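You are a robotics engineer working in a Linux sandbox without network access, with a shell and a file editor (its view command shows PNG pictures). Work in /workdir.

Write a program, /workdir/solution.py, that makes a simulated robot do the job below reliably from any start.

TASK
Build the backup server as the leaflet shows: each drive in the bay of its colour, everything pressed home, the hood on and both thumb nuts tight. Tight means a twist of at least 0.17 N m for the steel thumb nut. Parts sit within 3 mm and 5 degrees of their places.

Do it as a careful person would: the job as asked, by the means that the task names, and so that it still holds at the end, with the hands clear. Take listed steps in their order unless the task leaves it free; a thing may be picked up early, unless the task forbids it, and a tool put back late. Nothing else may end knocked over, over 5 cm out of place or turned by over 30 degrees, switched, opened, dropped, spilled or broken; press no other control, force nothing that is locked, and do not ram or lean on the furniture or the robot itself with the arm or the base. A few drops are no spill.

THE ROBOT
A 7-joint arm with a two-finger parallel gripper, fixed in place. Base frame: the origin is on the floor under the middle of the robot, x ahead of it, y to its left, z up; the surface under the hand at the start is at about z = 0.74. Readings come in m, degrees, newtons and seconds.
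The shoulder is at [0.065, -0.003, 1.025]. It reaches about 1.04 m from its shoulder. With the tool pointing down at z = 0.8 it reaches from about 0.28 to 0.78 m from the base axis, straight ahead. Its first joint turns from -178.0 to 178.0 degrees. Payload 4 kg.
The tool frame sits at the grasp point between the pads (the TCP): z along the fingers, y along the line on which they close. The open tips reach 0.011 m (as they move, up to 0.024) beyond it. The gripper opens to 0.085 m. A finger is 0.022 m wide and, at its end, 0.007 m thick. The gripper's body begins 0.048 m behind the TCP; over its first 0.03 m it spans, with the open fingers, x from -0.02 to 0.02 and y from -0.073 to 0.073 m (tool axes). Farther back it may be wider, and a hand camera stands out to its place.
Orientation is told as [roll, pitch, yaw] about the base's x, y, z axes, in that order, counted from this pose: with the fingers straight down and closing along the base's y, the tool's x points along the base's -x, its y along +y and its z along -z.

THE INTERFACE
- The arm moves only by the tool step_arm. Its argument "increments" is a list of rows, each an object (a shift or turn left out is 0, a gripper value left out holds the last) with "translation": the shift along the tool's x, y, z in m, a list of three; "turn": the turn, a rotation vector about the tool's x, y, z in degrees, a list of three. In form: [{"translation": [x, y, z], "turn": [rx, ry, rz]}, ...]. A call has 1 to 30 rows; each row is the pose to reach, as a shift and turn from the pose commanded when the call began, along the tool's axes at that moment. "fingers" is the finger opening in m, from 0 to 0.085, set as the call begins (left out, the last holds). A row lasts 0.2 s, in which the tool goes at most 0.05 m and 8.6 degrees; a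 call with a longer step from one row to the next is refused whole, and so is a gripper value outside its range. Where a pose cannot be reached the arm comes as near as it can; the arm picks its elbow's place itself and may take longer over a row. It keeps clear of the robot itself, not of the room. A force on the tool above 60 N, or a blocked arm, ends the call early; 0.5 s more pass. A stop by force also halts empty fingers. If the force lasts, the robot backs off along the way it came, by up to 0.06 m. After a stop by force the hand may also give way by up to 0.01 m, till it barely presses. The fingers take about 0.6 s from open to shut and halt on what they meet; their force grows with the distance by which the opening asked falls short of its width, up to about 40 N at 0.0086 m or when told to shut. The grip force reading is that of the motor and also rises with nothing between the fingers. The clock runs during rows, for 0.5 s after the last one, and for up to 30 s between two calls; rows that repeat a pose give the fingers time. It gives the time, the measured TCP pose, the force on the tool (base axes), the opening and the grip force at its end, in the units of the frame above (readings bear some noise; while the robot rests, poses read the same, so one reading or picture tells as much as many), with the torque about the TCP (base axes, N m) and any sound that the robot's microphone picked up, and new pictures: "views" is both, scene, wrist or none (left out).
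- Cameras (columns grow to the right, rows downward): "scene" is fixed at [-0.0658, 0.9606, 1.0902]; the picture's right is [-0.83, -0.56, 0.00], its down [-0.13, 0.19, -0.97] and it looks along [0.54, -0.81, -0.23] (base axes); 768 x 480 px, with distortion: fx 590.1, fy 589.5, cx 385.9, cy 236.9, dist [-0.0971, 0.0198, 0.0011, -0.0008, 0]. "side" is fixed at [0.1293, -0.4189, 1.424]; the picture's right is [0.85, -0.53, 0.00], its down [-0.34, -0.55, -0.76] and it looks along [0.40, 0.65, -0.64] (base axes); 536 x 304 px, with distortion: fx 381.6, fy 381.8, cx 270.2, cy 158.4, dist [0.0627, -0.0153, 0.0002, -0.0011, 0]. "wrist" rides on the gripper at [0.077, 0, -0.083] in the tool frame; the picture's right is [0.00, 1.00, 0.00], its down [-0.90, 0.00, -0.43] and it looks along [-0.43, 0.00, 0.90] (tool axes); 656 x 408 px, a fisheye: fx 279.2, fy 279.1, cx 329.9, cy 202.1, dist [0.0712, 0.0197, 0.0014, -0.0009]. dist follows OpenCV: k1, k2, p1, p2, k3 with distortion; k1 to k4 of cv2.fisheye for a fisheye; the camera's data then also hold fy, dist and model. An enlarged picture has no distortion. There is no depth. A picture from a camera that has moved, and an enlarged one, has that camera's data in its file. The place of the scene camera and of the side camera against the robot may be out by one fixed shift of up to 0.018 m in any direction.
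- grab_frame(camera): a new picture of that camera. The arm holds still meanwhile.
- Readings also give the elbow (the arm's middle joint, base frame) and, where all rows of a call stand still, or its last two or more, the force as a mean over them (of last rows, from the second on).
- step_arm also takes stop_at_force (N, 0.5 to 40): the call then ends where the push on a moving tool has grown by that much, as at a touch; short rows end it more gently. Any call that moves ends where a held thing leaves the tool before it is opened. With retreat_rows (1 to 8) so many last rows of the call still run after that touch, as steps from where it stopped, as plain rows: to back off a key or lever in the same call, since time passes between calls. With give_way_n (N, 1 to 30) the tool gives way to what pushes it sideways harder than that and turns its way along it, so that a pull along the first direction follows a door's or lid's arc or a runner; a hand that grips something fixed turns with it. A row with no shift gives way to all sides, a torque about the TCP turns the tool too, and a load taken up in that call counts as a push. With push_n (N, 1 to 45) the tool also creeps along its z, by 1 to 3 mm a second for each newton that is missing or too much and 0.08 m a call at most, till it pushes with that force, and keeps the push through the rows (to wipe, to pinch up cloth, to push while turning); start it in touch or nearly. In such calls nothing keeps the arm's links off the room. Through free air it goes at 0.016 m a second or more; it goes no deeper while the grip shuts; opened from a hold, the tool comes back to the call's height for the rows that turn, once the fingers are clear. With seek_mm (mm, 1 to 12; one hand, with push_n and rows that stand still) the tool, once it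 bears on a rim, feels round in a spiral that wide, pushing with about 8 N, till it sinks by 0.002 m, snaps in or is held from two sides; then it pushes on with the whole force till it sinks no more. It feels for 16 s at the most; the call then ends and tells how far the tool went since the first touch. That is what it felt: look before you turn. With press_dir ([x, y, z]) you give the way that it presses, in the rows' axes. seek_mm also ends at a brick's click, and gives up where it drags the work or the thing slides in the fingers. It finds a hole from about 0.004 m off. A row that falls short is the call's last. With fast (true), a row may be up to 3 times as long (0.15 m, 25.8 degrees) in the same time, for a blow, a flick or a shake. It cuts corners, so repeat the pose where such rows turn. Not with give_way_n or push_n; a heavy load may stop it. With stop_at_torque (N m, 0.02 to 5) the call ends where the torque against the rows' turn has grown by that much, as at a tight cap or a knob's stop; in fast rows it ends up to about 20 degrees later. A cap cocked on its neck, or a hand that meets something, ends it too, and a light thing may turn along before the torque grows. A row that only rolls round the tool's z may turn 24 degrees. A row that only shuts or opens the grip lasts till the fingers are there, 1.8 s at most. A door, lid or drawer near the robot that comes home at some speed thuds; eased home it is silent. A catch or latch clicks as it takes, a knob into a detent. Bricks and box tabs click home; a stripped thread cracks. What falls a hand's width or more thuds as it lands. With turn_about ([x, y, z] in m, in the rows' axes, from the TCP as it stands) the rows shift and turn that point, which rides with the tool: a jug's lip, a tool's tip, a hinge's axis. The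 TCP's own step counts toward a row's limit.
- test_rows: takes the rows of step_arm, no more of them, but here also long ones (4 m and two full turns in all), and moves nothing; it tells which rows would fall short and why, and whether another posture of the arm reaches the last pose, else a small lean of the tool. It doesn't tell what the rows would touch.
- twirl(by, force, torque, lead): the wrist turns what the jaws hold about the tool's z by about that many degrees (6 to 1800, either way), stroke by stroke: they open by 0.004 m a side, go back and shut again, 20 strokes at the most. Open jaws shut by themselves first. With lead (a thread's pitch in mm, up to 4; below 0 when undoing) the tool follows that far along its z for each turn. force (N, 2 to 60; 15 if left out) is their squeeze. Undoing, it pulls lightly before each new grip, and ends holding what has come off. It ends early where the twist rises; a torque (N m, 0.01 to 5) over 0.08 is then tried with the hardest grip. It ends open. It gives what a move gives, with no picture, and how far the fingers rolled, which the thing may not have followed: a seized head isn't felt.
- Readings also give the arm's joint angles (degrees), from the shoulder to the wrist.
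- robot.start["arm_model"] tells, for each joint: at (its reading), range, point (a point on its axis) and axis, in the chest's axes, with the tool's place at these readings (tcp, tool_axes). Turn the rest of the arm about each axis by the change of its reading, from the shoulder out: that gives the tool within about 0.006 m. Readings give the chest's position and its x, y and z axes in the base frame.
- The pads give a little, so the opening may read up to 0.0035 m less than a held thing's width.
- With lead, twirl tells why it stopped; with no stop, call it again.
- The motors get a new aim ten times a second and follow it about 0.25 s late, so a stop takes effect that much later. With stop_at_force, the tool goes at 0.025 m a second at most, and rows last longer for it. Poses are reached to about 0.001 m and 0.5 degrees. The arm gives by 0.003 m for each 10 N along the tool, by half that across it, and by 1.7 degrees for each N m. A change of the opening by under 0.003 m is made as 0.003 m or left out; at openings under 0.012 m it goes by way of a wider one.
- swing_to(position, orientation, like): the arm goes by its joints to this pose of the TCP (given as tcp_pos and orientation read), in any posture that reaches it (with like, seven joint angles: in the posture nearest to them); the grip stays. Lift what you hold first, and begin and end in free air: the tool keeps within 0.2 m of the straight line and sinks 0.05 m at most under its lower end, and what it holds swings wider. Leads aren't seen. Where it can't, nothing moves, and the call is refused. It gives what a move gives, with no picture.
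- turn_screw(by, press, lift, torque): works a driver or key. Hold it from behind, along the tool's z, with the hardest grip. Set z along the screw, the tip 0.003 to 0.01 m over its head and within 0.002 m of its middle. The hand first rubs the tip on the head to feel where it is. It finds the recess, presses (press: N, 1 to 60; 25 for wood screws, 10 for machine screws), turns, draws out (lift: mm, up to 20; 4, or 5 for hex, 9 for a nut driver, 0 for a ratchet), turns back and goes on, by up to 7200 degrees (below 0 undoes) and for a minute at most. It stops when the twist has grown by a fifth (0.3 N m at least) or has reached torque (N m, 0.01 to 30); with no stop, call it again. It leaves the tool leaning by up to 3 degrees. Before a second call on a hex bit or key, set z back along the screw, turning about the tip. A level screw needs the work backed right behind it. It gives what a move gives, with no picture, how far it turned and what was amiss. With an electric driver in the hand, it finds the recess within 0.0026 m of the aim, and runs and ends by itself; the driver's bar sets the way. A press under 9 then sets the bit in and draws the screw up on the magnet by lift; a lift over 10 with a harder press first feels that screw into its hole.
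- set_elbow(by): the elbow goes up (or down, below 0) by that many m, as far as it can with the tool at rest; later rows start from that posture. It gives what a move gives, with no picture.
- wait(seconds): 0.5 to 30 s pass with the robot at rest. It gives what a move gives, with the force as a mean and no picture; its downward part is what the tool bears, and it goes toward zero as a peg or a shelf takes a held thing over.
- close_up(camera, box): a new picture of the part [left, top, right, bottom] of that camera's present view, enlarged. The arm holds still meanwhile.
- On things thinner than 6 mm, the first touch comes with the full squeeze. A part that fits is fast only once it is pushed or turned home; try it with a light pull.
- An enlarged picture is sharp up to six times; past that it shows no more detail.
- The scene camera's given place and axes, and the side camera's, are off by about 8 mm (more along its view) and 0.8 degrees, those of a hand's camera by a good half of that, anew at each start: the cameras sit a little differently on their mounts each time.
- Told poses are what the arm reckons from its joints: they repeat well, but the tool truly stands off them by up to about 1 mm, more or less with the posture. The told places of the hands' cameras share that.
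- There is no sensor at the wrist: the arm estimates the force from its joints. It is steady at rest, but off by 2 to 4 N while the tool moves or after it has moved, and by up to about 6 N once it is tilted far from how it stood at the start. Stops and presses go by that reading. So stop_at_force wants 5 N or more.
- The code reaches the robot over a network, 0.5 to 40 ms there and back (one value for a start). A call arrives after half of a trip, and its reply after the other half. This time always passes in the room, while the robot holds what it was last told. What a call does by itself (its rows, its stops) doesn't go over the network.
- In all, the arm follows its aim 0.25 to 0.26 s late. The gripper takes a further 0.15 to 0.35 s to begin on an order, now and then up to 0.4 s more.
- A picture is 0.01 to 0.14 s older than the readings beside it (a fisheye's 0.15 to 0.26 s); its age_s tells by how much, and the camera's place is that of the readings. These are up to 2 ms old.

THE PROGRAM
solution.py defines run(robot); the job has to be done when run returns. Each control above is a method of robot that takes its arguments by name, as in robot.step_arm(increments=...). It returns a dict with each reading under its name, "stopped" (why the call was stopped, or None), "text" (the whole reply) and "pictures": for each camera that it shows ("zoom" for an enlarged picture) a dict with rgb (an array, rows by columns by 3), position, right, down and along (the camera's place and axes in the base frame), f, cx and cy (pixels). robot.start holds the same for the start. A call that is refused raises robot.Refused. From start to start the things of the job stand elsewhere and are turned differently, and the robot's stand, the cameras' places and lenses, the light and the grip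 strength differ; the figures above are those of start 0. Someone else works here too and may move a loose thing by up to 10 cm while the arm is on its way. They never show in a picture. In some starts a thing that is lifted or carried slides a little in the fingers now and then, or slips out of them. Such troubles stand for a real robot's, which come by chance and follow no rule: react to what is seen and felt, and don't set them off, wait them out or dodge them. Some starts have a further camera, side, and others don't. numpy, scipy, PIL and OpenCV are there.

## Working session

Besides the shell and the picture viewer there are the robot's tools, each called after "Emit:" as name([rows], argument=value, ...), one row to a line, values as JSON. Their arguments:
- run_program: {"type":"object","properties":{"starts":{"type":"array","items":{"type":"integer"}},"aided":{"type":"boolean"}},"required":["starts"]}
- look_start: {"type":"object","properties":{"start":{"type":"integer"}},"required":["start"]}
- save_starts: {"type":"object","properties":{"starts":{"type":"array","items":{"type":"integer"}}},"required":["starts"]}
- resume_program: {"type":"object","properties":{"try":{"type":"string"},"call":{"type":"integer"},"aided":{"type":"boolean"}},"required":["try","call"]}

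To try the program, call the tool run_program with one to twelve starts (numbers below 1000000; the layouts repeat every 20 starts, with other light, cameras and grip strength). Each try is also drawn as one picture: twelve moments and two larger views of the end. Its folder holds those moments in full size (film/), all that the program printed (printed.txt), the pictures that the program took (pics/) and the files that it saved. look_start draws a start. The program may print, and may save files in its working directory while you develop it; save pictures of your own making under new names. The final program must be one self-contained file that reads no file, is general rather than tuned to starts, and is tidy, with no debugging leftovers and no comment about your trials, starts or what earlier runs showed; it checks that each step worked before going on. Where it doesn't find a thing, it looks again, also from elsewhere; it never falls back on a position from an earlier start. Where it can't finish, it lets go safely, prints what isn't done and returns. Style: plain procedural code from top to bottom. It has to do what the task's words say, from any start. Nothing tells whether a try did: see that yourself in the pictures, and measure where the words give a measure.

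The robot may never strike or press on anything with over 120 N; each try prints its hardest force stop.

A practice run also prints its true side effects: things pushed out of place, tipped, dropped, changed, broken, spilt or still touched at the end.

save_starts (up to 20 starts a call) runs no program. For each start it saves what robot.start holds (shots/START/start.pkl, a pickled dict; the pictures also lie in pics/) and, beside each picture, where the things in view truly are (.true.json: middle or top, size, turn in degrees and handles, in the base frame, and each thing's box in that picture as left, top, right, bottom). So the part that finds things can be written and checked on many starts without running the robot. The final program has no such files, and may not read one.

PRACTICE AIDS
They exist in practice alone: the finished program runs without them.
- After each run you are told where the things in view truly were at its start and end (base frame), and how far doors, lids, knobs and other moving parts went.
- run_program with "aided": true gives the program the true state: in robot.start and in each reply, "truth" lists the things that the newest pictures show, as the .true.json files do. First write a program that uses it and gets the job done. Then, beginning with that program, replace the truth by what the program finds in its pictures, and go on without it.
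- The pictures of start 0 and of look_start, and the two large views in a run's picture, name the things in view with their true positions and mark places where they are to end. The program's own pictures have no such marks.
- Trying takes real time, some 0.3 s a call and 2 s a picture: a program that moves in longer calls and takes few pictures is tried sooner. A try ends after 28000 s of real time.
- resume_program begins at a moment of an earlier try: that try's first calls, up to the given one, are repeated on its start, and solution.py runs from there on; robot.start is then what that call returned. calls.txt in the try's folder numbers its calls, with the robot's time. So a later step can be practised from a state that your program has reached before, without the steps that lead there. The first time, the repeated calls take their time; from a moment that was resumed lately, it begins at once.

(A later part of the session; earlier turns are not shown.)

```bash
cd /workdir; wc -l src/*.py; cat src/a_kit.py src/b_move.py
```

```text
  272 src/a_kit.py
  173 src/b_move.py
   71 src/c_look.py
  320 src/d_fit.py
  268 src/e_parts.py
   89 src/f_find.py
  144 src/g_plan.py
  244 src/h_job.py
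   11 src/x_survey.py
   91 src/y_shim.py
 1683 total
"""Builds the backup server in the order of its leaflet.

The hand camera is calibrated on the server base and every part is found by matching its
model to the pictures. Each part is then gripped, measured in the hand, pressed home and
checked. Lengths are in metres unless a table says mm; poses are 4 x 4 matrices.
"""
import itertools

import cv2
import numpy as np
from scipy.optimize import least_squares
from scipy.spatial.transform import Rotation

MM = 0.001
UP = np.array([0.0, 0.0, 1.0])
TOOL_DOWN = np.diag([-1.0, 1.0, -1.0])
TABLE_Z = 0.74
OVER_ALL = TABLE_Z + 0.17
SURE, DOUBTFUL = 0.72, 0.55

# The server in mm, from the middle of its foot: x along the bays, y across them, z up.
# Slots: middle x, y, outer length x, y, height of the rim, wall.
SLOTS = {
    'near memory': (-58, 52, 11.2, 75.2, 38, 2),
    'far memory': (-31, 52, 11.2, 75.2, 38, 2),
    'boot stick': (-50, -90, 9.6, 17.2, 42, 1.7),
    'heat sink': (-45, -30, 47.2, 47.2, 35.5, 2),
    'fan': (18, -70, 67.2, 27.2, 48, 2),
    'filter': (18, -101, 67.2, 13.2, 48, 2),
    'blue drive': (28, -34, 77.2, 22.2, 58, 2),
    'green drive': (28, -1, 77.2, 22.2, 58, 2),
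    'yellow drive': (28, 32, 77.2, 22.2, 58, 2),
    'orange drive': (28, 65, 77.2, 22.2, 58, 2),
    'red drive': (28, 98, 77.2, 22.2, 58, 2),
}
STUDS = {'near nut': (-60, 105), 'far nut': (60, -105)}
FLOOR, STUD_TOP, HOOD_TOP, HOOD_SEAT, NUT_SEAT = 30.0, 150.0, 140.0, 161.5, 148.0
BOARD_SIZE = (330.0, 830.0, 8.0)

# Parts in mm, as they stand in the server. The hood is reckoned from the bar of its handle.
# size: of what is gripped; blunt: how much smaller its rounded edges make it look;
# depth: how far the fingertips go below its top; holder: size of the wooden holder that
# it may stand in; latch: it snaps when pressed home.
KINDS = {
    'memory': dict(size=(4, 68, 30), blunt=0.6, depth=14, holder=(14, 79, 8), latch=True),
    'stick': dict(size=(9, 18, 44), blunt=0.6, depth=17, holder=(18, 27, 12), latch=True),
    'sink': dict(size=(40, 40, 32), depth=19, latch=True),
    'fan': dict(size=(60, 20, 60), blunt=0.4, depth=24, holder=(70, 30, 10)),
    'filter': dict(size=(60, 6, 75), depth=20, holder=(70, 16, 15)),
    'drive': dict(size=(70, 15, 100), blunt=0.3, depth=25, holder=(80, 25, 18), latch=True),
    'hood': dict(size=(16, 100, 13), blunt=1.5, depth=19),
    'nut': dict(size=(24, 24, 15), depth=10),
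    'fan holder': dict(size=(70, 30, 10)),
}
HOOD_LEGS = [((0, y, -15.5), (12, 12, 18)) for y in (-42, 42)]
HOOD_BODY = ((0, 0, -84.5), (154, 244, 126))

PAINTS = {'red': (130, 30, 30), 'orange': (150, 75, 25), 'yellow': (150, 120, 30), 'green': (40, 100, 50),
          'blue': (35, 60, 130), 'white': (140, 140, 140)}

# Colours against the board's: logarithms of red / green, blue / green and brightness.
SHADES = [('board', -0.03, 0.05, 0.2), ('board', -0.03, 0.03, -0.5), ('wood', 0.33, -0.45, 0.5), ('wood', 0.36, -0.47, -0.3),
          ('black', 0.17, -0.14, -0.65), ('black', 0.12, -0.1, -1.4), ('steel', 0.18, -0.17, 0.5), ('steel', 0.17, -0.15, 1.2),
          ('dark green', -0.25, -0.35, -0.3), ('green', -0.5, -0.72, 0.0), ('red', 1.23, -0.26, -0.1),
          ('orange', 0.77, -0.93, 0.1), ('yellow', 0.34, -1.2, 0.3), ('blue', -0.23, 0.42, 0.0), ('purple', 0.53, 0.45, 0.0),
          ('other', -0.8, -0.15, -0.2), ('other', 0.7, -0.5, -0.2)]

# The leaflet's steps: name, kind, colour.
STEPS = [
    ('far memory', 'memory', 'dark green'), ('near memory', 'memory', 'dark green'),
    ('boot stick', 'stick', 'purple'), ('heat sink', 'sink', 'steel'),
    ('fan', 'fan', 'black'), ('filter', 'filter', 'steel'),
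    ('blue drive', 'drive', 'blue'), ('green drive', 'drive', 'green'),
    ('yellow drive', 'drive', 'yellow'), ('orange drive', 'drive', 'orange'),
    ('red drive', 'drive', 'red'), ('hood', 'hood', 'black'),
    ('near nut', 'nut', 'steel'), ('far nut', 'nut', 'steel'),
]

# What the program knows: the last reading, the camera's mount, the base, the board, the parts.
world = {}


# ---------------------------------------------------------------- poses and boxes

def turn(vector):
    """Rotation matrix of a rotation vector in degrees."""
    return Rotation.from_rotvec(np.asarray(vector, float), degrees=True).as_matrix()


def turn_vector(matrix):
    return Rotation.from_matrix(matrix).as_rotvec(degrees=True)


def pose(place=(0, 0, 0), axes=np.eye(3)):
    result = np.eye(4)
    result[:3, :3], result[:3, 3] = axes, place
    return result


def inverse(frame):
    return pose(-frame[:3, :3].T @ frame[:3, 3], frame[:3, :3].T)


def shifted(frame, shift):
    return pose(frame[:3, 3] + shift, frame[:3, :3])


def nudged(frame, change):
    """The frame shifted by change[:3] and turned by change[3:] degrees, along its own axes."""
    return frame @ pose(change[:3], turn(change[3:]))


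def carry(frame, points):
    return np.asarray(points) @ frame[:3, :3].T + frame[:3, 3]


def unit(vector):
    return vector / (np.linalg.norm(vector, axis=-1, keepdims=True) + 1e-12)


def angle(a, b):
    return np.degrees(np.arccos(np.clip(np.sum(unit(a) * unit(b), axis=-1), -1, 1)))


def apart(a, b):
    """Distance and angle between two poses."""
    return np.linalg.norm(a[:3, 3] - b[:3, 3]), np.linalg.norm(turn_vector(a[:3, :3].T @ b[:3, :3]))


def tilt_and_yaw(axes):
    """Splits a rotation into a turn about the vertical and a tilt that follows it."""
    tilt = unit(np.cross(UP, axes[:, 2]) + [1e-9, 0, 0]) * angle(UP, axes[:, 2])
    level = turn(-tilt) @ axes
    return tilt, np.degrees(np.arctan2(level[1, 0], level[0, 0]))


def levelled(frame):
    return pose(frame[:3, 3], turn(UP * tilt_and_yaw(frame[:3, :3])[1]))


def boxes(frame, shapes):
    """Boxes as (pose, half sizes) from (middle, size) in mm."""
    return [(frame @ pose(np.multiply(middle, MM)), np.multiply(size, MM / 2)) for middle, size in shapes]


def stack(solids):
    return np.array([frame for frame, _ in solids]), np.array([half for _, half in solids])


def clearance(movers, fixed, sweep=np.zeros(3)):
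    """Least gap between two sets of boxes while the first is swept along a line; below 0 they meet."""
    (frames_a, half_a), (frames_b, half_b) = stack(movers), stack(fixed)
    offset = frames_b[None, :, :3, 3] - frames_a[:, None, :3, 3] - sweep / 2
    spans_a = np.abs(frames_a[:, :3, :3] * half_a[:, None]).sum(2) + np.abs(sweep) / 2
    spans_b = np.abs(frames_b[:, :3, :3] * half_b[:, None]).sum(2)
    i, j = np.nonzero((np.abs(offset) - spans_a[:, None] - spans_b[None]).max(2) < 0.04)
    if len(i) == 0:
        return 0.04
    a, b = frames_a[i, :3, :3].transpose(0, 2, 1), frames_b[j, :3, :3].transpose(0, 2, 1)
    crossed = np.cross(a[:, :, None], b[:, None]).reshape(-1, 9, 3)
    axes = np.concatenate([a, b, crossed, np.cross(a, sweep), np.cross(b, sweep)], axis=1)
    usable = np.linalg.norm(axes, axis=2) > 1e-5
    axes = unit(axes)
    gaps = (np.abs(axes @ offset[i, j, :, None]) - np.abs(axes @ a.transpose(0, 2, 1)) @ half_a[i, :, None]
            - np.abs(axes @ b.transpose(0, 2, 1)) @ half_b[j, :, None])[..., 0] - np.abs(axes @ sweep) / 2
    return min(np.where(usable, gaps, -1).max(1).min(), 0.04)


def hidden(eye, points, solids):
    """Which points are covered by a box, seen from the eye."""
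    if not solids:
        return np.zeros(len(points), bool)
    frames, half = stack(solids)
    start = np.einsum('bj,bjk->bk', eye - frames[:, :3, 3], frames[:, :3, :3])[:, None]
    ray = (points - eye) @ frames[:, :3, :3] + 1e-12
    near, far = (-half[:, None] - start) / ray, (half[:, None] - start) / ray
    enter, leave = np.minimum(near, far).max(2), np.maximum(near, far).min(2)
    return ((enter < leave) & (enter > 0) & (enter < 0.99)).any(0)


# ---------------------------------------------------------------- models of the hand and the kit

def tip_reach(opening):
    """How far the fingertips stand beyond the TCP."""
    return np.sqrt(0.0575 ** 2 - (opening / 2 - 0.0055) ** 2) - 0.033


def hand_boxes(tool, opening):
    """Four boxes for the fingers, then their links, the body and the cameras."""
    gap, tip = opening / 2 / MM, tip_reach(opening) / MM
    widest = 62 + 0.3 * gap
    spans = [(-11, 11, side * gap, side * (gap + thick), tip - back, tip - front)
             for side in (-1, 1) for thick, back, front in ((7, 5, 0), (13.5, 38, 5))]
    spans += [(-14, 14, -gap - 33, gap + 33, tip - 58, tip - 38),
              (-20, 20, -min(gap + 48, widest), min(gap + 48, widest), tip - 75, tip - 58),
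              (-20, 20, -widest, widest, -100, tip - 75), (-38, 38, -38, 38, -330, -100),
              (-54, -20, -17, 17, -120, -82), (55, 97, -20, 20, -120, -84), (32, 77, -42, 42, -162, -120)]
    spans = np.reshape(spans, (-1, 3, 2))
    return boxes(tool, zip(spans.mean(2), np.ptp(spans, axis=2)))


def size_of(kind):
    return np.multiply(KINDS[kind]['size'], MM)


def part_boxes(kind, frame):
    shapes = [((0, 0, 0), KINDS[kind]['size'])]
    return boxes(frame, shapes + (HOOD_LEGS + [HOOD_BODY] if kind == 'hood' else []))


def lowest_point(solids):
    return min(frame[2, 3] - np.abs(frame[2, :3]) @ half for frame, half in solids)


def standing_height(kind):
    """Height of a part's origin over what it stands on."""
    return -lowest_point(part_boxes(kind, np.eye(4)))


def seat_of(name):
    """Where a part belongs, given where the base now stands."""
    if name == 'hood':
        place = (0, 0, HOOD_SEAT)
    elif name in STUDS:
        place = (*STUDS[name], NUT_SEAT)
    else:
        place = (*SLOTS[name][:2], FLOOR + KINDS[world['parts'][name]['kind']]['size'][2] / 2)
    return world['base'] @ pose(np.multiply(place, MM))


def base_boxes():
    shapes = [((0, 0, 10), (162, 252, 20)), ((0, 0, 25), (148, 238, 10))]
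    shapes += [((x, y, (FLOOR + top) / 2), (lx, ly, top - FLOOR)) for x, y, lx, ly, top, _ in SLOTS.values()]
    shapes += [((x, y, (FLOOR + STUD_TOP) / 2), (10, 10, STUD_TOP - FLOOR)) for x, y in STUDS.values()]
    return boxes(world['base'], shapes)


def loose_boxes(without=(), opaque=False):
    """Boxes of the parts whose places are known."""
    solids = []
    for name, part in world['parts'].items():
        if part['pose'] is not None and name not in without:
            shapes = part_boxes(part['kind'], part['pose'])
            solids += shapes[:3] if opaque else shapes
    return solids


def holder_boxes():
    solids = []
    for kind, frame in world['stands']:
        size = KINDS[kind]['holder']
        solids += boxes(shifted(frame, -UP * standing_height(kind)), [((0, 0, size[2] / 2), size)])
    return solids


def leaflet_boxes():
    return boxes(world['board'] @ pose((0.175, 0, -0.008), turn([0, -55, 0])), [((170, 0, -20), (340, 420, 40))])


def airspace():
    """A box that reaches over everything on the table."""
    return [(pose((0.6, 0, TABLE_Z)), np.array([1.0, 1.2, OVER_ALL - TABLE_Z]))]


def obstacles(without=()):
    """Everything that the hand has to keep off, including the leaflet and whatever lies beyond the board's ends."""
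    if world['base'] is None:
        return [(shifted(frame, UP * 0.09), half) for frame, half in airspace()]
    board = world['board']
    ground = boxes(board, [((0, 0, -1.5 - BOARD_SIZE[2] / 2), BOARD_SIZE), ((0, 0, -29.5), (2000, 2400, 40)),
                           ((150, 660, 30), (400, 400, 80)), ((150, -660, 30), (400, 400, 80))])
    return ground + leaflet_boxes() + base_boxes() + holder_boxes() + loose_boxes(without)


# ---------------------------------------------------------------- moving the arm

def take_reading(reply):
    world['reading'] = reply
    world['snaps'] += any('heard' in line and 'snap' in line for line in reply['text'].splitlines())
    axes = Rotation.from_euler('xyz', reply['orientation'], degrees=True).as_matrix() @ TOOL_DOWN
    world['tool'] = pose(reply['tcp_pos'], axes)
    return reply


def tool_axes(yaw, tilt=np.zeros(3)):
    return turn(tilt) @ turn(UP * yaw) @ TOOL_DOWN


def wrist_of(tool):
    """The wrist's place, from the shoulder."""
    return tool[:3, 3] - world['links'][2] * tool[:3, 2] - world['shoulder']


def joints_for(tool, slack=0):
    """Joint angles that put the tool there with the elbow up, or None if a joint would near its limit."""
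    upper, fore, _ = world['links']
    wrist = wrist_of(tool)
    span = np.linalg.norm(wrist)
    if not 0.27 < span <= world['reach'] + 1e-6 or np.hypot(*wrist[:2]) < 0.14:
        return None
    hinge = unit(np.cross(UP, wrist))
    lift = np.degrees(np.arccos((upper ** 2 + span ** 2 - fore ** 2) / (2 * upper * span)))
    upper_arm = turn(-hinge * lift) @ wrist / span
    forearm = unit(wrist - upper * upper_arm)
    bend = unit(np.cross(forearm, tool[:3, 2]))
    joints = np.array([
        np.degrees(np.arctan2(wrist[1], wrist[0])), angle(UP, upper_arm), 0, angle(upper_arm, forearm),
        np.degrees(np.arctan2(np.cross(bend, hinge) @ forearm, bend @ hinge)), angle(forearm, tool[:3, 2]),
        np.degrees(np.arctan2(np.cross(bend, tool[:3, 1]) @ tool[:3, 2], -bend @ tool[:3, 1]))])
    beyond = max(abs(joints[4]) - 110, 18 - joints[5], joints[5] - 110, abs(joints[6]) - 165)
    return joints if beyond < slack else None


def within_reach(tool):
    """The pose, drawn in level toward the shoulder if it lies too far out."""
    wrist = wrist_of(tool)
    out = np.hypot(*wrist[:2])
    room = np.sqrt(max(world['reach'] ** 2 - wrist[2] ** 2, 0.01))
    return shifted(tool, -np.append(wrist[:2], 0) * max(0, 1 - room / out))


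def follow(path, hold=1, **options):
    """Runs through the poses, one to a row, and stays at the last one for some more rows."""
    if 'fingers' in options:
        world['opening'] = options['fingers']
    path = list(path) + [path[-1]] * hold
    origin = world['tool']
    for first in range(0, len(path), 30):
        steps = [inverse(origin) @ frame for frame in path[first:first + 30]]
        rows = [{'translation': step[:3, 3].tolist(), 'turn': turn_vector(step[:3, :3]).tolist()} for step in steps]
        reply = take_reading(world['robot'].step_arm(increments=rows, **options))
        origin = path[first + len(rows) - 1]
        if reply['stopped'] or 'short by' in reply['text']:
            return reply['stopped'] or 'out of reach'
    return None


def between(start, end, stride=0.04, lead=pose(axes=TOOL_DOWN), laps=0):
    """Poses from start to end; the frame `lead`, which rides with the tool, goes straight and tilts least."""
    a, b = start @ lead, end @ lead
    (tilt_a, yaw_a), (tilt_b, yaw_b) = tilt_and_yaw(a[:3, :3]), tilt_and_yaw(b[:3, :3])
    swing = (yaw_b - yaw_a + 180) % 360 - 180
    swing -= 360 * laps * np.sign(swing)
    rotation = abs(swing) + np.linalg.norm(tilt_b - tilt_a)
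    length = np.linalg.norm(b[:3, 3] - a[:3, 3]) + np.radians(rotation) * np.linalg.norm(lead[:3, 3])
    count = int(max(length / stride, rotation / 8)) + 1
    back = inverse(lead)
    return [pose(a[:3, 3] + (b[:3, 3] - a[:3, 3]) * t, turn(tilt_a + (tilt_b - tilt_a) * t) @ turn(UP * (yaw_a + swing * t))) @ back
            for t in np.arange(1, count + 1) / count]


def slide(goal, stride=0.02, hold=1, **options):
    """A straight move; returns why it stopped early, or None."""
    return follow(between(world['tool'], goal, stride), hold, **options)


def set_fingers(opening):
    return follow([world['tool']], hold=1, fingers=float(np.clip(opening, 0, 0.085)))


def moving_boxes(tool, load=None, slid=True):
    """The hand and its load, both where it was gripped and where it may have slid down to.

    A load is (the part's name, its pose in the tool's frame, its width)."""
    if load is None:
        return hand_boxes(tool, max(world['opening'], world['reading']['grip_width']))
    name, held, width = load
    kind = world['parts'][name]['kind']
    lower = part_boxes(kind, shifted(tool @ held, -UP * 0.8 * KINDS[kind]['depth'] * MM))
    return hand_boxes(tool, width) + part_boxes(kind, tool @ held) + lower * slid


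def route(start, goal, load=None):
    """A path up and across, and one down, that are in reach and keep off everything known; or None."""
    fixed = obstacles(without=load[:1] if load else ())
    lead = load[1] if load and load[0] == 'hood' else pose(axes=TOOL_DOWN)
    heights = [lowest_point(moving_boxes(frame, load, slid=False)) for frame in (start, goal)]
    ends = [clearance(moving_boxes(frame, load), fixed) for frame in (start, goal)]
    place = (start @ lead)[:3, 3] * [1, 1, 0]
    draws = (0.08, 0) if load and load[0] == 'hood' and np.linalg.norm(place) > 0.82 else (0,)
    for margin, rise, inward, laps, draw in itertools.product((0.015, 0.006), np.arange(0, 0.14, 0.02), (0, 0.12, -0.12), (0, 1), draws):
        level = max(*heights, OVER_ALL + MM) + rise
        over = [shifted(frame, UP * (level - height if rise or height < OVER_ALL else 0)) for frame, height in zip((start, goal), heights)]
        over[0] = shifted(over[0], -unit(place) * draw)
        across = between(*over, lead=lead, laps=laps)
        outward = unit((over[0][:3, 3] + over[1][:3, 3]) * [1, 1, 0])
        bow = np.sin(np.linspace(0, np.pi, len(across) + 1)[1:]) * inward
        across = [shifted(frame, -outward * amount) for frame, amount in zip(across, bow)]
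        if min(lowest_point(moving_boxes(frame, load, slid=False)) for frame in across) < OVER_ALL:
            continue
        legs = [(between(start, over[0]), min(ends[0] - MM, margin)), (across, margin), (between(over[1], goal), min(ends[1] - MM, margin))]
        path = [(within_reach(frame), need) for frames, need in legs for frame in frames]
        if path_is_free(start, path, load, fixed):
            frames, split = [frame for frame, _ in path], len(legs[0][0]) + len(across)
            return frames[:split], frames[split:]
    return None


def path_is_free(start, path, load, fixed):
    last, roll = start, None
    for frame, _ in path:
        joints = joints_for(frame, slack=6)
        if joints is None or apart(last, frame)[0] > 0.049 or roll is not None and abs(joints[6] - roll) > 60:
            return False
        last, roll = frame, joints[6]
    before = [start] + [frame for frame, _ in path]
    return all(clearance(moving_boxes(frame, load), fixed, last[:3, 3] - frame[:3, 3]) >= need
               for last, (frame, need) in zip(before, path))


def swing(goal):
    """Goes by the joints to the pose, with the elbow up. For free air only."""
    angles = Rotation.from_matrix(goal[:3, :3] @ TOOL_DOWN).as_euler('xyz', degrees=True)
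    take_reading(world['robot'].swing_to(position=goal[:3, 3].tolist(), orientation=angles.tolist(),
                                         like=joints_for(goal).tolist()))


def travel(goal, load=None, **options):
    """Moves to the goal, feeling its way once it is down among the things, and all the way with the heavy hood.

    Returns why it did not get there, or None."""
    legs = route(world['tool'], goal, load)
    if legs is None:
        return 'no way there'
    if load and load[0] == 'hood':
        return follow(legs[0] + legs[1], stop_at_force=15)
    low = [frame for frame in legs[1] if lowest_point(moving_boxes(frame, load)) < OVER_ALL]
    stop = follow(legs[0] + legs[1][:len(legs[1]) - len(low)], hold=1 if low else 2, **options)
    return stop or (follow(low, stop_at_force=12) if low else None)


def way_out(tool):
    """The steepest way up that leads along the pads."""
    return unit(UP - tool[:3, 1] * tool[2, 1])


def rise(height, way=UP, **options):
    """Goes straight up, as far as the arm reaches."""
    return follow([within_reach(frame) for frame in between(world['tool'], shifted(world['tool'], way * height), 0.015)], **options)


def press(force, rows=10, **options):
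    """Pushes straight down."""
    down = world['tool'][:3, :3].T @ -UP
    return follow([world['tool']] * rows, hold=0, push_n=force, press_dir=down.tolist(), **options)
```

```bash
cd /workdir; cat src/c_look.py src/d_fit.py
```

```text
# ---------------------------------------------------------------- taking pictures

def camera_of(picture):
    return pose(picture['position'], np.column_stack([picture['right'], picture['down'], picture['along']]))


def snapshot(target, radius):
    """An enlarged hand-camera picture of the ball round the target, from where the arm stands."""
    lens = world['lens']
    ray = carry(inverse(world['tool'] @ world['mount']), target)
    off_axis = np.radians(angle(ray, UP))
    bent = off_axis * (1 + np.dot(lens['dist'], off_axis ** np.array([2, 4, 6, 8])))
    middle = unit(ray[:2]) * bent * lens['f'] + [lens['cx'], lens['cy']]
    height, width = lens['rgb'].shape[:2]
    half = int(np.clip(1.03 * lens['f'] * np.arctan(radius / np.linalg.norm(ray)), 55, height / 2 - 2))
    x, y = np.clip(middle, half, [width - half - 1, height - half - 1]).astype(int).tolist()
    picture = world['robot'].close_up(camera='wrist', box=[x - half, y - half, x + half, y + half])['pictures']['zoom']
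    return {'told': camera_of(picture), 'f': picture['f'], 'middle': np.array([picture['cx'], picture['cy']]),
            'rgb': picture['rgb'], 'tool': world['tool'], 'opening': world['reading']['grip_width']}


def viewpoints(target, radius, slant, distance, yaw):
    """Tool poses from which the camera sees the target, the most suitable first."""
    mount = world['mount']
    level = turn([0, np.degrees(np.arctan2(-mount[0, 2], mount[2, 2])), 0])
    now = tilt_and_yaw(world['tool'][:3, :3] @ TOOL_DOWN)[1]
    spare = 38 - np.degrees(np.arctan(radius / distance))
    steps = (0, -0.2, 0.2, -0.45, 0.45, -0.8, 0.8)
    options = []
    for dx, dy, farther, spin, aside in itertools.product(steps, steps, (1, 1.2, 1.5), range(-150, 181, 30), (0, 12, 22)):
        if aside == 0 or aside < spare:
            cost = 4 * np.hypot(dx, dy) + 3 * farther + abs(spin) / (200 if yaw is None else 40) - aside / 60
            options.append((cost, dx, dy, farther, spin, aside))
    for _, dx, dy, farther, spin, aside in sorted(options):
        back = unit(np.array([slant[0] + dx, slant[1] + dy, 1]))
        axes = tool_axes((now if yaw is None else yaw) + spin, unit(np.cross(UP, back)) * angle(UP, back))
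        axes = axes @ level @ turn([0, -aside, 0])
        yield pose(target + back * distance * farther - axes @ mount[:3, 3], axes)


def look(target, radius, slant=(0, 0), distance=0.24, yaw=None):
    """Goes to where the camera sees the target from about that side and returns a list with the view."""
    fixed, tries = obstacles() + airspace(), 0
    for tool in viewpoints(np.asarray(target, float), radius, slant, distance, yaw):
        if joints_for(tool) is None or clearance(moving_boxes(tool), fixed) < 0.025:
            continue
        if travel(tool, fingers=0.085 if lowest_point(moving_boxes(world['tool'])) > OVER_ALL else world['opening']) is None:
            return [snapshot(target, radius)]
        tries += 1
        if tries == 4:
            break
    return []


def wake_up(robot):
    """Reads the arm's model, lifts the hand and brings the elbow up."""
    world['snaps'] = 0
    start = take_reading(robot.start)
    arm = start['arm_model']
    points = np.array(arm['point'] + [arm['tcp']]) + start['chest position']
    shoulder = np.append(points[0, :2], points[1, 2])
    links = [np.linalg.norm(a - b) for a, b in ((points[3], shoulder), (points[5], points[3]), (points[7], points[5]))]
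    world.update(robot=robot, shoulder=shoulder, links=links, reach=links[0] + links[1] - 0.018, opening=0.085,
                 lens=start['pictures']['wrist'], mount_error=np.zeros(6), base=None, board=None, stands=[], surveys=0,
                 mount=inverse(world['tool']) @ camera_of(start['pictures']['wrist']),
                 parts={name: dict(kind=kind, colour=colour, pose=None, checked=np.zeros(3), refused=[], looks=0, presses=0,
                                   handled=False, fast=False, home=False) for name, kind, colour in STEPS})
    slide(shifted(world['tool'], UP * max(1.15 - world['tool'][2, 3], 0)), stride=0.04, fingers=0.085)
    swing(pose((0.45, 0.15, 1.15), tool_axes(190)))


# ---------------------------------------------------------------- fitting edge models to pictures

def eye_of(view):
    return nudged(view['told'], world['mount_error'])


def project(view, points, eye=None):
    local = carry(inverse(eye_of(view) if eye is None else eye), points)
    return view['f'] * local[..., :2] / np.maximum(local[..., 2:], 0.01) + view['middle']


def cached(view, key, make):
    if key not in view:
        view[key] = make()
    return view[key]


def tone(view):
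    """The picture on a square-root scale, in units of its own grain."""
    def make():
        image = cv2.GaussianBlur(np.sqrt(view['rgb'].astype(np.float32) + 4), (0, 0), 0.9)
        return image / (np.median(np.linalg.norm(image[:, 2:] - image[:, :-2], axis=2)) + 0.04)
    return cached(view, 'tone', make)


def open_sight(view):
    """1 where the hand does not cover the picture."""
    def make():
        size = len(view['rgb'])
        pixels = (np.stack(np.meshgrid(np.arange(82), np.arange(82)), -1).reshape(-1, 2) + 0.5) * size / 82
        eye = eye_of(view)
        rays = carry(eye, 0.3 * np.column_stack([(pixels - view['middle']) / view['f'], np.ones(len(pixels))]))
        free = ~hidden(eye[:3, 3], rays, hand_boxes(view['tool'], view['opening'])[:7])
        return cv2.resize(free.reshape(82, 82).astype(np.float32), (size, size))
    return cached(view, 'sight', make)


def outline(corners, normals, piece=12):
    """Edge pieces round a polygon (mm): ends and the normals of the two faces that meet there."""
    edges = []
    for a, b, normal in zip(corners, np.roll(corners, -1, axis=0), normals):
        edges += edge_pieces(a, b, *normal, piece)
    return edges


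def edge_pieces(a, b, first, second, piece=12):
    length = np.linalg.norm(np.subtract(b, a))
    trim = min(0.12, 1.5 / length)
    cuts = np.linspace(trim, 1 - trim, int(length / piece) + 2)
    points = (np.asarray(a) + np.outer(cuts, np.subtract(b, a))) * MM
    return [(p, q, first, second) for p, q in zip(points, points[1:])]


def rim_edges(x, y, length, width, top, piece=20):
    corners = np.array([(x + i * length / 2, y + j * width / 2, top) for i, j in ((-1, -1), (1, -1), (1, 1), (-1, 1))])
    return outline(corners, [(UP, UP)] * 4, piece)


def box_edges(middle, size):
    edges = []
    for axis, i, j in itertools.product(range(3), (-1, 1), (-1, 1)):
        along, first, second = np.roll(np.eye(3), -axis, axis=0) * [[1], [i], [j]]
        centre = middle + (first + second) * size / 2
        edges += edge_pieces(centre - along * size / 2, centre + along * size / 2, first, second)
    return edges


def base_edges():
    edges = rim_edges(*SLOTS['heat sink'][:2], 28.4, 28.4, FLOOR)
    for x, y, length, width, top, wall in SLOTS.values():
        edges += rim_edges(x, y, length, width, top) + rim_edges(x, y, length - 2 * wall, width - 2 * wall, top)
    return np.array(edges)


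def in_sight(view, frame, edges, cover):
    """Which edge pieces face the camera and are not covered."""
    eye = eye_of(view)[:3, 3]
    middles = carry(frame, edges[:, :2].mean(1))
    facing = np.einsum('nij,nj->ni', edges[:, 2:] @ frame[:3, :3].T, unit(eye - middles)).max(1) > 0.05
    cover = list(cover) + hand_boxes(view['tool'], view['opening'])[:7]
    ends = carry(frame, edges[:, :2])
    pixels = project(view, ends)
    inside = ((pixels > 3) & (pixels < len(view['rgb']) - 4)).all((1, 2))
    long = np.linalg.norm(pixels[:, 1] - pixels[:, 0], axis=1) > 2
    return facing & inside & long & ~hidden(eye, ends[:, 0], cover) & ~hidden(eye, ends[:, 1], cover)


def normals_of(pixels):
    along = unit(pixels[:, 1] - pixels[:, 0])
    return np.column_stack([-along[:, 1], along[:, 0]])


def find_edges(view, pixels, reach):
    """For each edge piece, the nearby point where the picture steps most across it, and its weight."""
    normals = normals_of(pixels)
    offsets = np.arange(-reach - 1.5, reach + 1.51, 0.5)
    spots = pixels[:, :1] + (pixels[:, 1:] - pixels[:, :1]) * np.linspace(0, 1, 12)[:, None]
    grid = spots[:, :, None] + normals[:, None, None] * offsets[:, None]
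    samples = cv2.remap(tone(view), grid.reshape(-1, len(offsets), 2).astype(np.float32), None, cv2.INTER_LINEAR,
                        borderMode=cv2.BORDER_REPLICATE)
    profile = samples.reshape(len(pixels), 12, len(offsets), 3).mean(1)
    step = np.linalg.norm(profile[:, 4:] - profile[:, :-4], axis=2)
    before, here, after, offsets = step[:, :-2], step[:, 1:-1], step[:, 2:], offsets[3:-3]
    merit = np.sqrt(here) * (here >= before) * (here > after) * np.exp(-(offsets / reach) ** 2)
    best = np.arange(len(pixels)), merit.argmax(1)
    shift = 0.25 * (before - after)[best] / np.minimum((before - 2 * here + after)[best], -1e-6)
    weight = (merit[best] > 0) * np.clip((here[best] - 0.7) / 2.5, 0, 1)
    return pixels.mean(1) + normals * (offsets[best[1]] + np.clip(shift, -1, 1))[:, None], weight


def edge_marks(view, frame, edges, cover, reach):
    """The visible edge pieces of a model with the points found for them, within reach (m)."""
    ends = edges[in_sight(view, frame, edges, cover), :2]
    scale = view['f'] / carry(inverse(view['told']), frame[:3, 3])[2]
    if len(ends) == 0:
        return ends, np.zeros((0, 2)), np.zeros(0), scale
    return (ends, *find_edges(view, project(view, carry(frame, ends)), max(reach * scale, 2)), scale)


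def misses(view, frame, marks, eye=None):
    """How far (mm) the found points lie off the model's edges."""
    ends, found, _, scale = marks
    pixels = project(view, carry(frame, ends), eye)
    return np.sum((found - pixels[:, 0]) * normals_of(pixels), axis=1) / scale / MM


def fit_edges(views, edges, guess, leeway, cover=(), reaches=(MM, 0.7 * MM)):
    """Refines a pose; leeway is how far each of its six freedoms (m, degrees) may be expected to be off.

    Returns the pose and the share of its visible edges that the pictures confirm."""
    change = np.zeros(6)
    for reach in reaches:
        marks = [edge_marks(view, nudged(guess, change * leeway), edges, cover, reach) for view in views]

        def residuals(trial):
            frame = nudged(guess, trial * leeway)
            errors = np.concatenate([misses(view, frame, mark) * mark[2] for view, mark in zip(views, marks)]) / 0.25
            return np.concatenate([np.sign(errors) * np.sqrt(np.log1p(errors ** 2)), trial])
        change = least_squares(residuals, change, method='lm', max_nfev=80).x
    frame = nudged(guess, change * leeway)
    confirmed = np.concatenate([(np.abs(misses(view, frame, mark)) < 0.5) * mark[2] for view, mark in zip(views, marks)])
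    return frame, confirmed.sum() / max(len(confirmed), 8)


def ridges(image, grain):
    """Edges as doubled-angle vectors, of length near 1 on a sharp edge and 0 beside it or on soft shading."""
    dx, dy = (cv2.Sobel(image, cv2.CV_32F, *order, ksize=1) for order in ((1, 0), (0, 1)))
    xx, yy, xy = (dx * dx).sum(2), (dy * dy).sum(2), (dx * dy).sum(2)
    power = xx + yy + 1e-6
    sharp = cv2.morphologyEx(np.sqrt(power), cv2.MORPH_TOPHAT, np.ones((7, 7))) ** 2
    strength = sharp / (sharp + grain ** 2) / cv2.dilate(power, np.ones((3, 3)))
    return np.dstack([(xx - yy) * strength, 2 * xy * strength])


def edge_field(view, blur):
    """The view's edges, spread over `blur` pixels."""
    sharp = cached(view, 'ridges', lambda: ridges(tone(view), 1.6) * open_sight(view)[..., None])
    blur = 2 ** (np.round(2 * np.log2(max(blur, 0.7))) / 2)

    def make():
        field = cv2.GaussianBlur(sharp, (0, 0), blur) * np.float32(1.3 * np.hypot(1, 0.8 * blur))
        return field / (1 + (field ** 2).sum(2, keepdims=True) ** 2 * 4) ** 0.25
    return cached(view, blur, make)


def sample(image, pixels):
    pixels = np.ascontiguousarray(pixels, np.float32)
    return cv2.remap(image, pixels, None, cv2.INTER_LINEAR)


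def edge_scores(view, frames, edges, blur):
    """For each of many poses, the summed agreement of the model's edges with the view, and their number."""
    local = (inverse(eye_of(view)) @ frames).astype(np.float32)
    vectors = np.stack([edges[:, :2].mean(1), unit(edges[:, 1] - edges[:, 0]), edges[:, 2], edges[:, 3]]).astype(np.float32)
    points, along, first, second = (np.moveaxis(local[:, :3, :3] @ vector.T, 1, 0) for vector in vectors)
    points = points + local[:, :3, 3].T[:, :, None]
    flat = points[:2] / np.maximum(points[2], 0.01)
    u, v = along[:2] - flat * along[2]
    length = np.sqrt(u * u + v * v) + 1e-6
    facing = np.clip(-8 * np.minimum((first * points).sum(0), (second * points).sum(0)) / points[2], 0, 1)
    pixels = np.moveaxis(flat, 0, 2) * view['f'] + view['middle']
    field = sample(edge_field(view, blur * view['f'] / np.median(local[:, 2, 3])), pixels)
    agreement = (field[..., 0] * (v * v - u * u) - field[..., 1] * 2 * u * v) / length
    seen = facing * sample(open_sight(view), pixels)
    return (agreement * seen).sum(1), (length * seen).sum(1)


def many_poses(changes):
    frames = np.tile(np.eye(4), (len(changes), 1, 1))
    frames[:, :3, :3], frames[:, :3, 3] = turn(changes[:, 3:]), changes[:, :3]
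    return frames


def search(views, edges, guess, leeway, cover=(), blurs=(2 * MM, MM, 0.5 * MM), extra=None, count=500):
    """Draws poses round the guess, keeps the best and draws again, on ever sharper edges.

    `extra` scores the poses by something else as well. Returns the best pose and its score."""
    chance = np.random.default_rng(0)
    clear = [edges[~hidden(eye_of(view)[:3, 3], carry(guess, edges[:, :2].mean(1)), cover)] for view in views]
    changes = chance.normal(size=(3 * count, 6))
    for blur in np.repeat(blurs, 3):
        frames = guess @ many_poses(changes * leeway)
        total, number = sum((np.array(edge_scores(view, frames, shown, blur)) for view, shown in zip(views, clear) if len(shown)),
                            np.zeros((2, len(frames))))
        scores = total / (number + 3) + (extra(frames) if extra else 0)
        order = np.argsort(0.004 * (changes ** 2).sum(1) - scores)[:count // 10]
        best, spread = changes[order], 0.6 * np.cov(changes[order].T) + 1e-5 * np.eye(6)
        drawn = best[(chance.random(count) ** 2 * len(best)).astype(int)] + chance.multivariate_normal(np.zeros(6), spread, count)
        changes = np.concatenate([best, drawn])
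    return frames[order[0]], scores[order[0]]


def leeways(shift, lift, tilt, yaw):
    return np.array([shift * MM, shift * MM, lift * MM, tilt, tilt, yaw])


# ---------------------------------------------------------------- finding the base

def top_view(view, image, corner, shape, cell):
    """An image of the view laid out on the xy plane of the frame `corner`; rows follow its y."""
    to_eye = inverse(eye_of(view)) @ corner
    lens = np.array([[view['f'], 0, view['middle'][0]], [0, view['f'], view['middle'][1]], [0, 0, 1]])
    homography = lens @ np.column_stack([to_eye[:3, 0] * cell, to_eye[:3, 1] * cell, to_eye[:3, 3]])
    return cv2.warpPerspective(image, homography, shape, flags=cv2.INTER_LINEAR | cv2.WARP_INVERSE_MAP)


def tint(rgb):
    """Colour without its brightness."""
    rgb = np.asarray(rgb, np.float32) + 8
    return rgb / rgb.sum(-1, keepdims=True)


def spot_base(view, around, span, yaws, cell):
    """The best match of the row of coloured bays near a pose, and its correlation."""
    pattern = np.zeros((int(0.25 / cell), int(0.16 / cell), 3), np.float32) + tint((25, 60, 40))
    for name, (x, y, length, width, _, _) in SLOTS.items():
        colour = world['parts'][name]['colour']
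        corners = [(int((x + 80 + side * (length / 2 - 2)) * MM / cell), int((y + 125 + side * (width / 2 - 2)) * MM / cell)) for side in (-1, 1)]
        paint = PAINTS[colour] if 'drive' in name else PAINTS['white']
        cv2.rectangle(pattern, *corners, tint(paint).tolist(), max(int(5 * MM / cell), 2))
    pattern = cv2.GaussianBlur(pattern, (0, 0), 1.2)
    image = cv2.GaussianBlur(tint(view['rgb']), (0, 0), 1.5) - np.float32(1 / 3)
    shape = (int((2 * span + 0.16) / cell), int((2 * span + 0.25) / cell))
    best = (around, -1)
    for yaw in yaws:
        frame = around @ pose(axes=turn(UP * yaw))
        laid_out = top_view(view, image, frame @ pose((-span - 0.08, -span - 0.125, 0.054)), shape, cell)
        _, score, _, (column, row) = cv2.minMaxLoc(cv2.matchTemplate(laid_out, pattern, cv2.TM_CCOEFF_NORMED))
        if score > best[1]:
            best = (frame @ pose((column * cell - span, row * cell - span, 0)), score)
    return best


def base_in_view(view, around, span):
    """The base's pose from one view, searched for near a guess, and how well its edges fit."""
    rough, _ = spot_base(view, around, span, np.arange(-6, 6.1, 1.5), 1.5 * MM)
    cover = loose_boxes(opaque=True)
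    near, _ = search([view], base_edges(), rough, leeways(2.5, 8, 0.7, 1), cover)
    return fit_edges([view], base_edges(), near, leeways(2, 3, 0.7, 1), cover)


def calibrate(views, frames):
    """Solves for the camera's mount and the base's pose together; frames are the base's fits in each view."""
    edges, guess = base_edges(), levelled(frames[0])
    marks = [edge_marks(view, frame, edges, (), MM) for view, frame in zip(views, frames)]
    leeway = np.concatenate([leeways(6, 8, 0.6, 0.6), leeways(20, 10, 0.15, 5), np.full(3 * len(views), 0.3 * MM)])

    def residuals(trial):
        change = trial * leeway
        errors = [misses(view, shifted(nudged(guess, change[6:12]), wobble), mark, nudged(view['told'], change[:6])) * mark[2]
                  for view, mark, wobble in zip(views, marks, change[12:].reshape(-1, 3))]
        errors = np.concatenate(errors) / 0.3
        return np.concatenate([np.sign(errors) * np.sqrt(2 * np.sqrt(1 + errors ** 2) - 2), 2 * trial])
    change = least_squares(residuals, np.zeros(len(leeway)), method='lm').x * leeway
    world['mount_error'], world['base'] = change[:6], nudged(guess, change[6:12])
    return np.abs(change[12:]).max()


def find_base():
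    """Finds the base, from further places if need be, and calibrates the camera on it."""
    for x, y in ((0.57, 0.2), (0.55, -0.2), (0.45, 0.55), (0.4, -0.5), (0.7, 0.1)):
        for view in look((x, y, TABLE_Z + 0.04), 0.34, distance=0.45, yaw=180):
            rough, score = spot_base(view, pose((x, y, TABLE_Z + 0.008)), 0.27, range(0, 360, 6), 3 * MM)
            if score > 0.55 and calibrate_on(rough):
                return True
    return False


def calibrate_on(rough):
    world['base'], world['board'] = rough, rough @ pose((-0.05, 0, 0))
    views, frames = [], []
    for slant, yaw in (((0.3, 0), 180), ((-0.3, 0), 180), ((0, 0.4), 280), ((0, 0), 250), ((0, -0.4), 110), ((-0.3, -0.1), 60)):
        for view in look(carry(rough, (0, 0, 0.045)), 0.12, slant, 0.28, yaw):
            frame, quality = base_in_view(view, rough, 0.03)
            if quality > 0.55:
                views.append(view)
                frames.append(frame)
    if len(views) >= 4 and calibrate(views, frames) < 2 * MM:
        world['board'] = levelled(world['base']) @ pose((-0.05, 0, 0))
        return True
    world.update(base=None, mount_error=np.zeros(6))
    return False


def follow_base(views, cover):
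    """Brings the base's pose up to date, since it is loose on the board; returns the fit, or None if it is poor."""
    edges, leeway = base_edges(), leeways(2, 1, 0.05, 0.7)
    for widely in (False, True):
        guess = spot_base(views[0], world['base'], 0.12, range(-30, 31, 2), 1.5 * MM)[0] if widely else world['base']
        near, _ = search(views, edges, guess, leeway, cover, (1.5 * MM, 0.6 * MM), count=200)
        frame, share = fit_edges(views, edges, near, leeway, cover)
        if share > 0.6:
            world['base'] = shifted(levelled(frame), UP * (world['board'][2, 3] - frame[2, 3]))
            for name, part in world['parts'].items():
                if part['home']:
                    part['pose'] = seat_of(name)
            return frame
    return None
```

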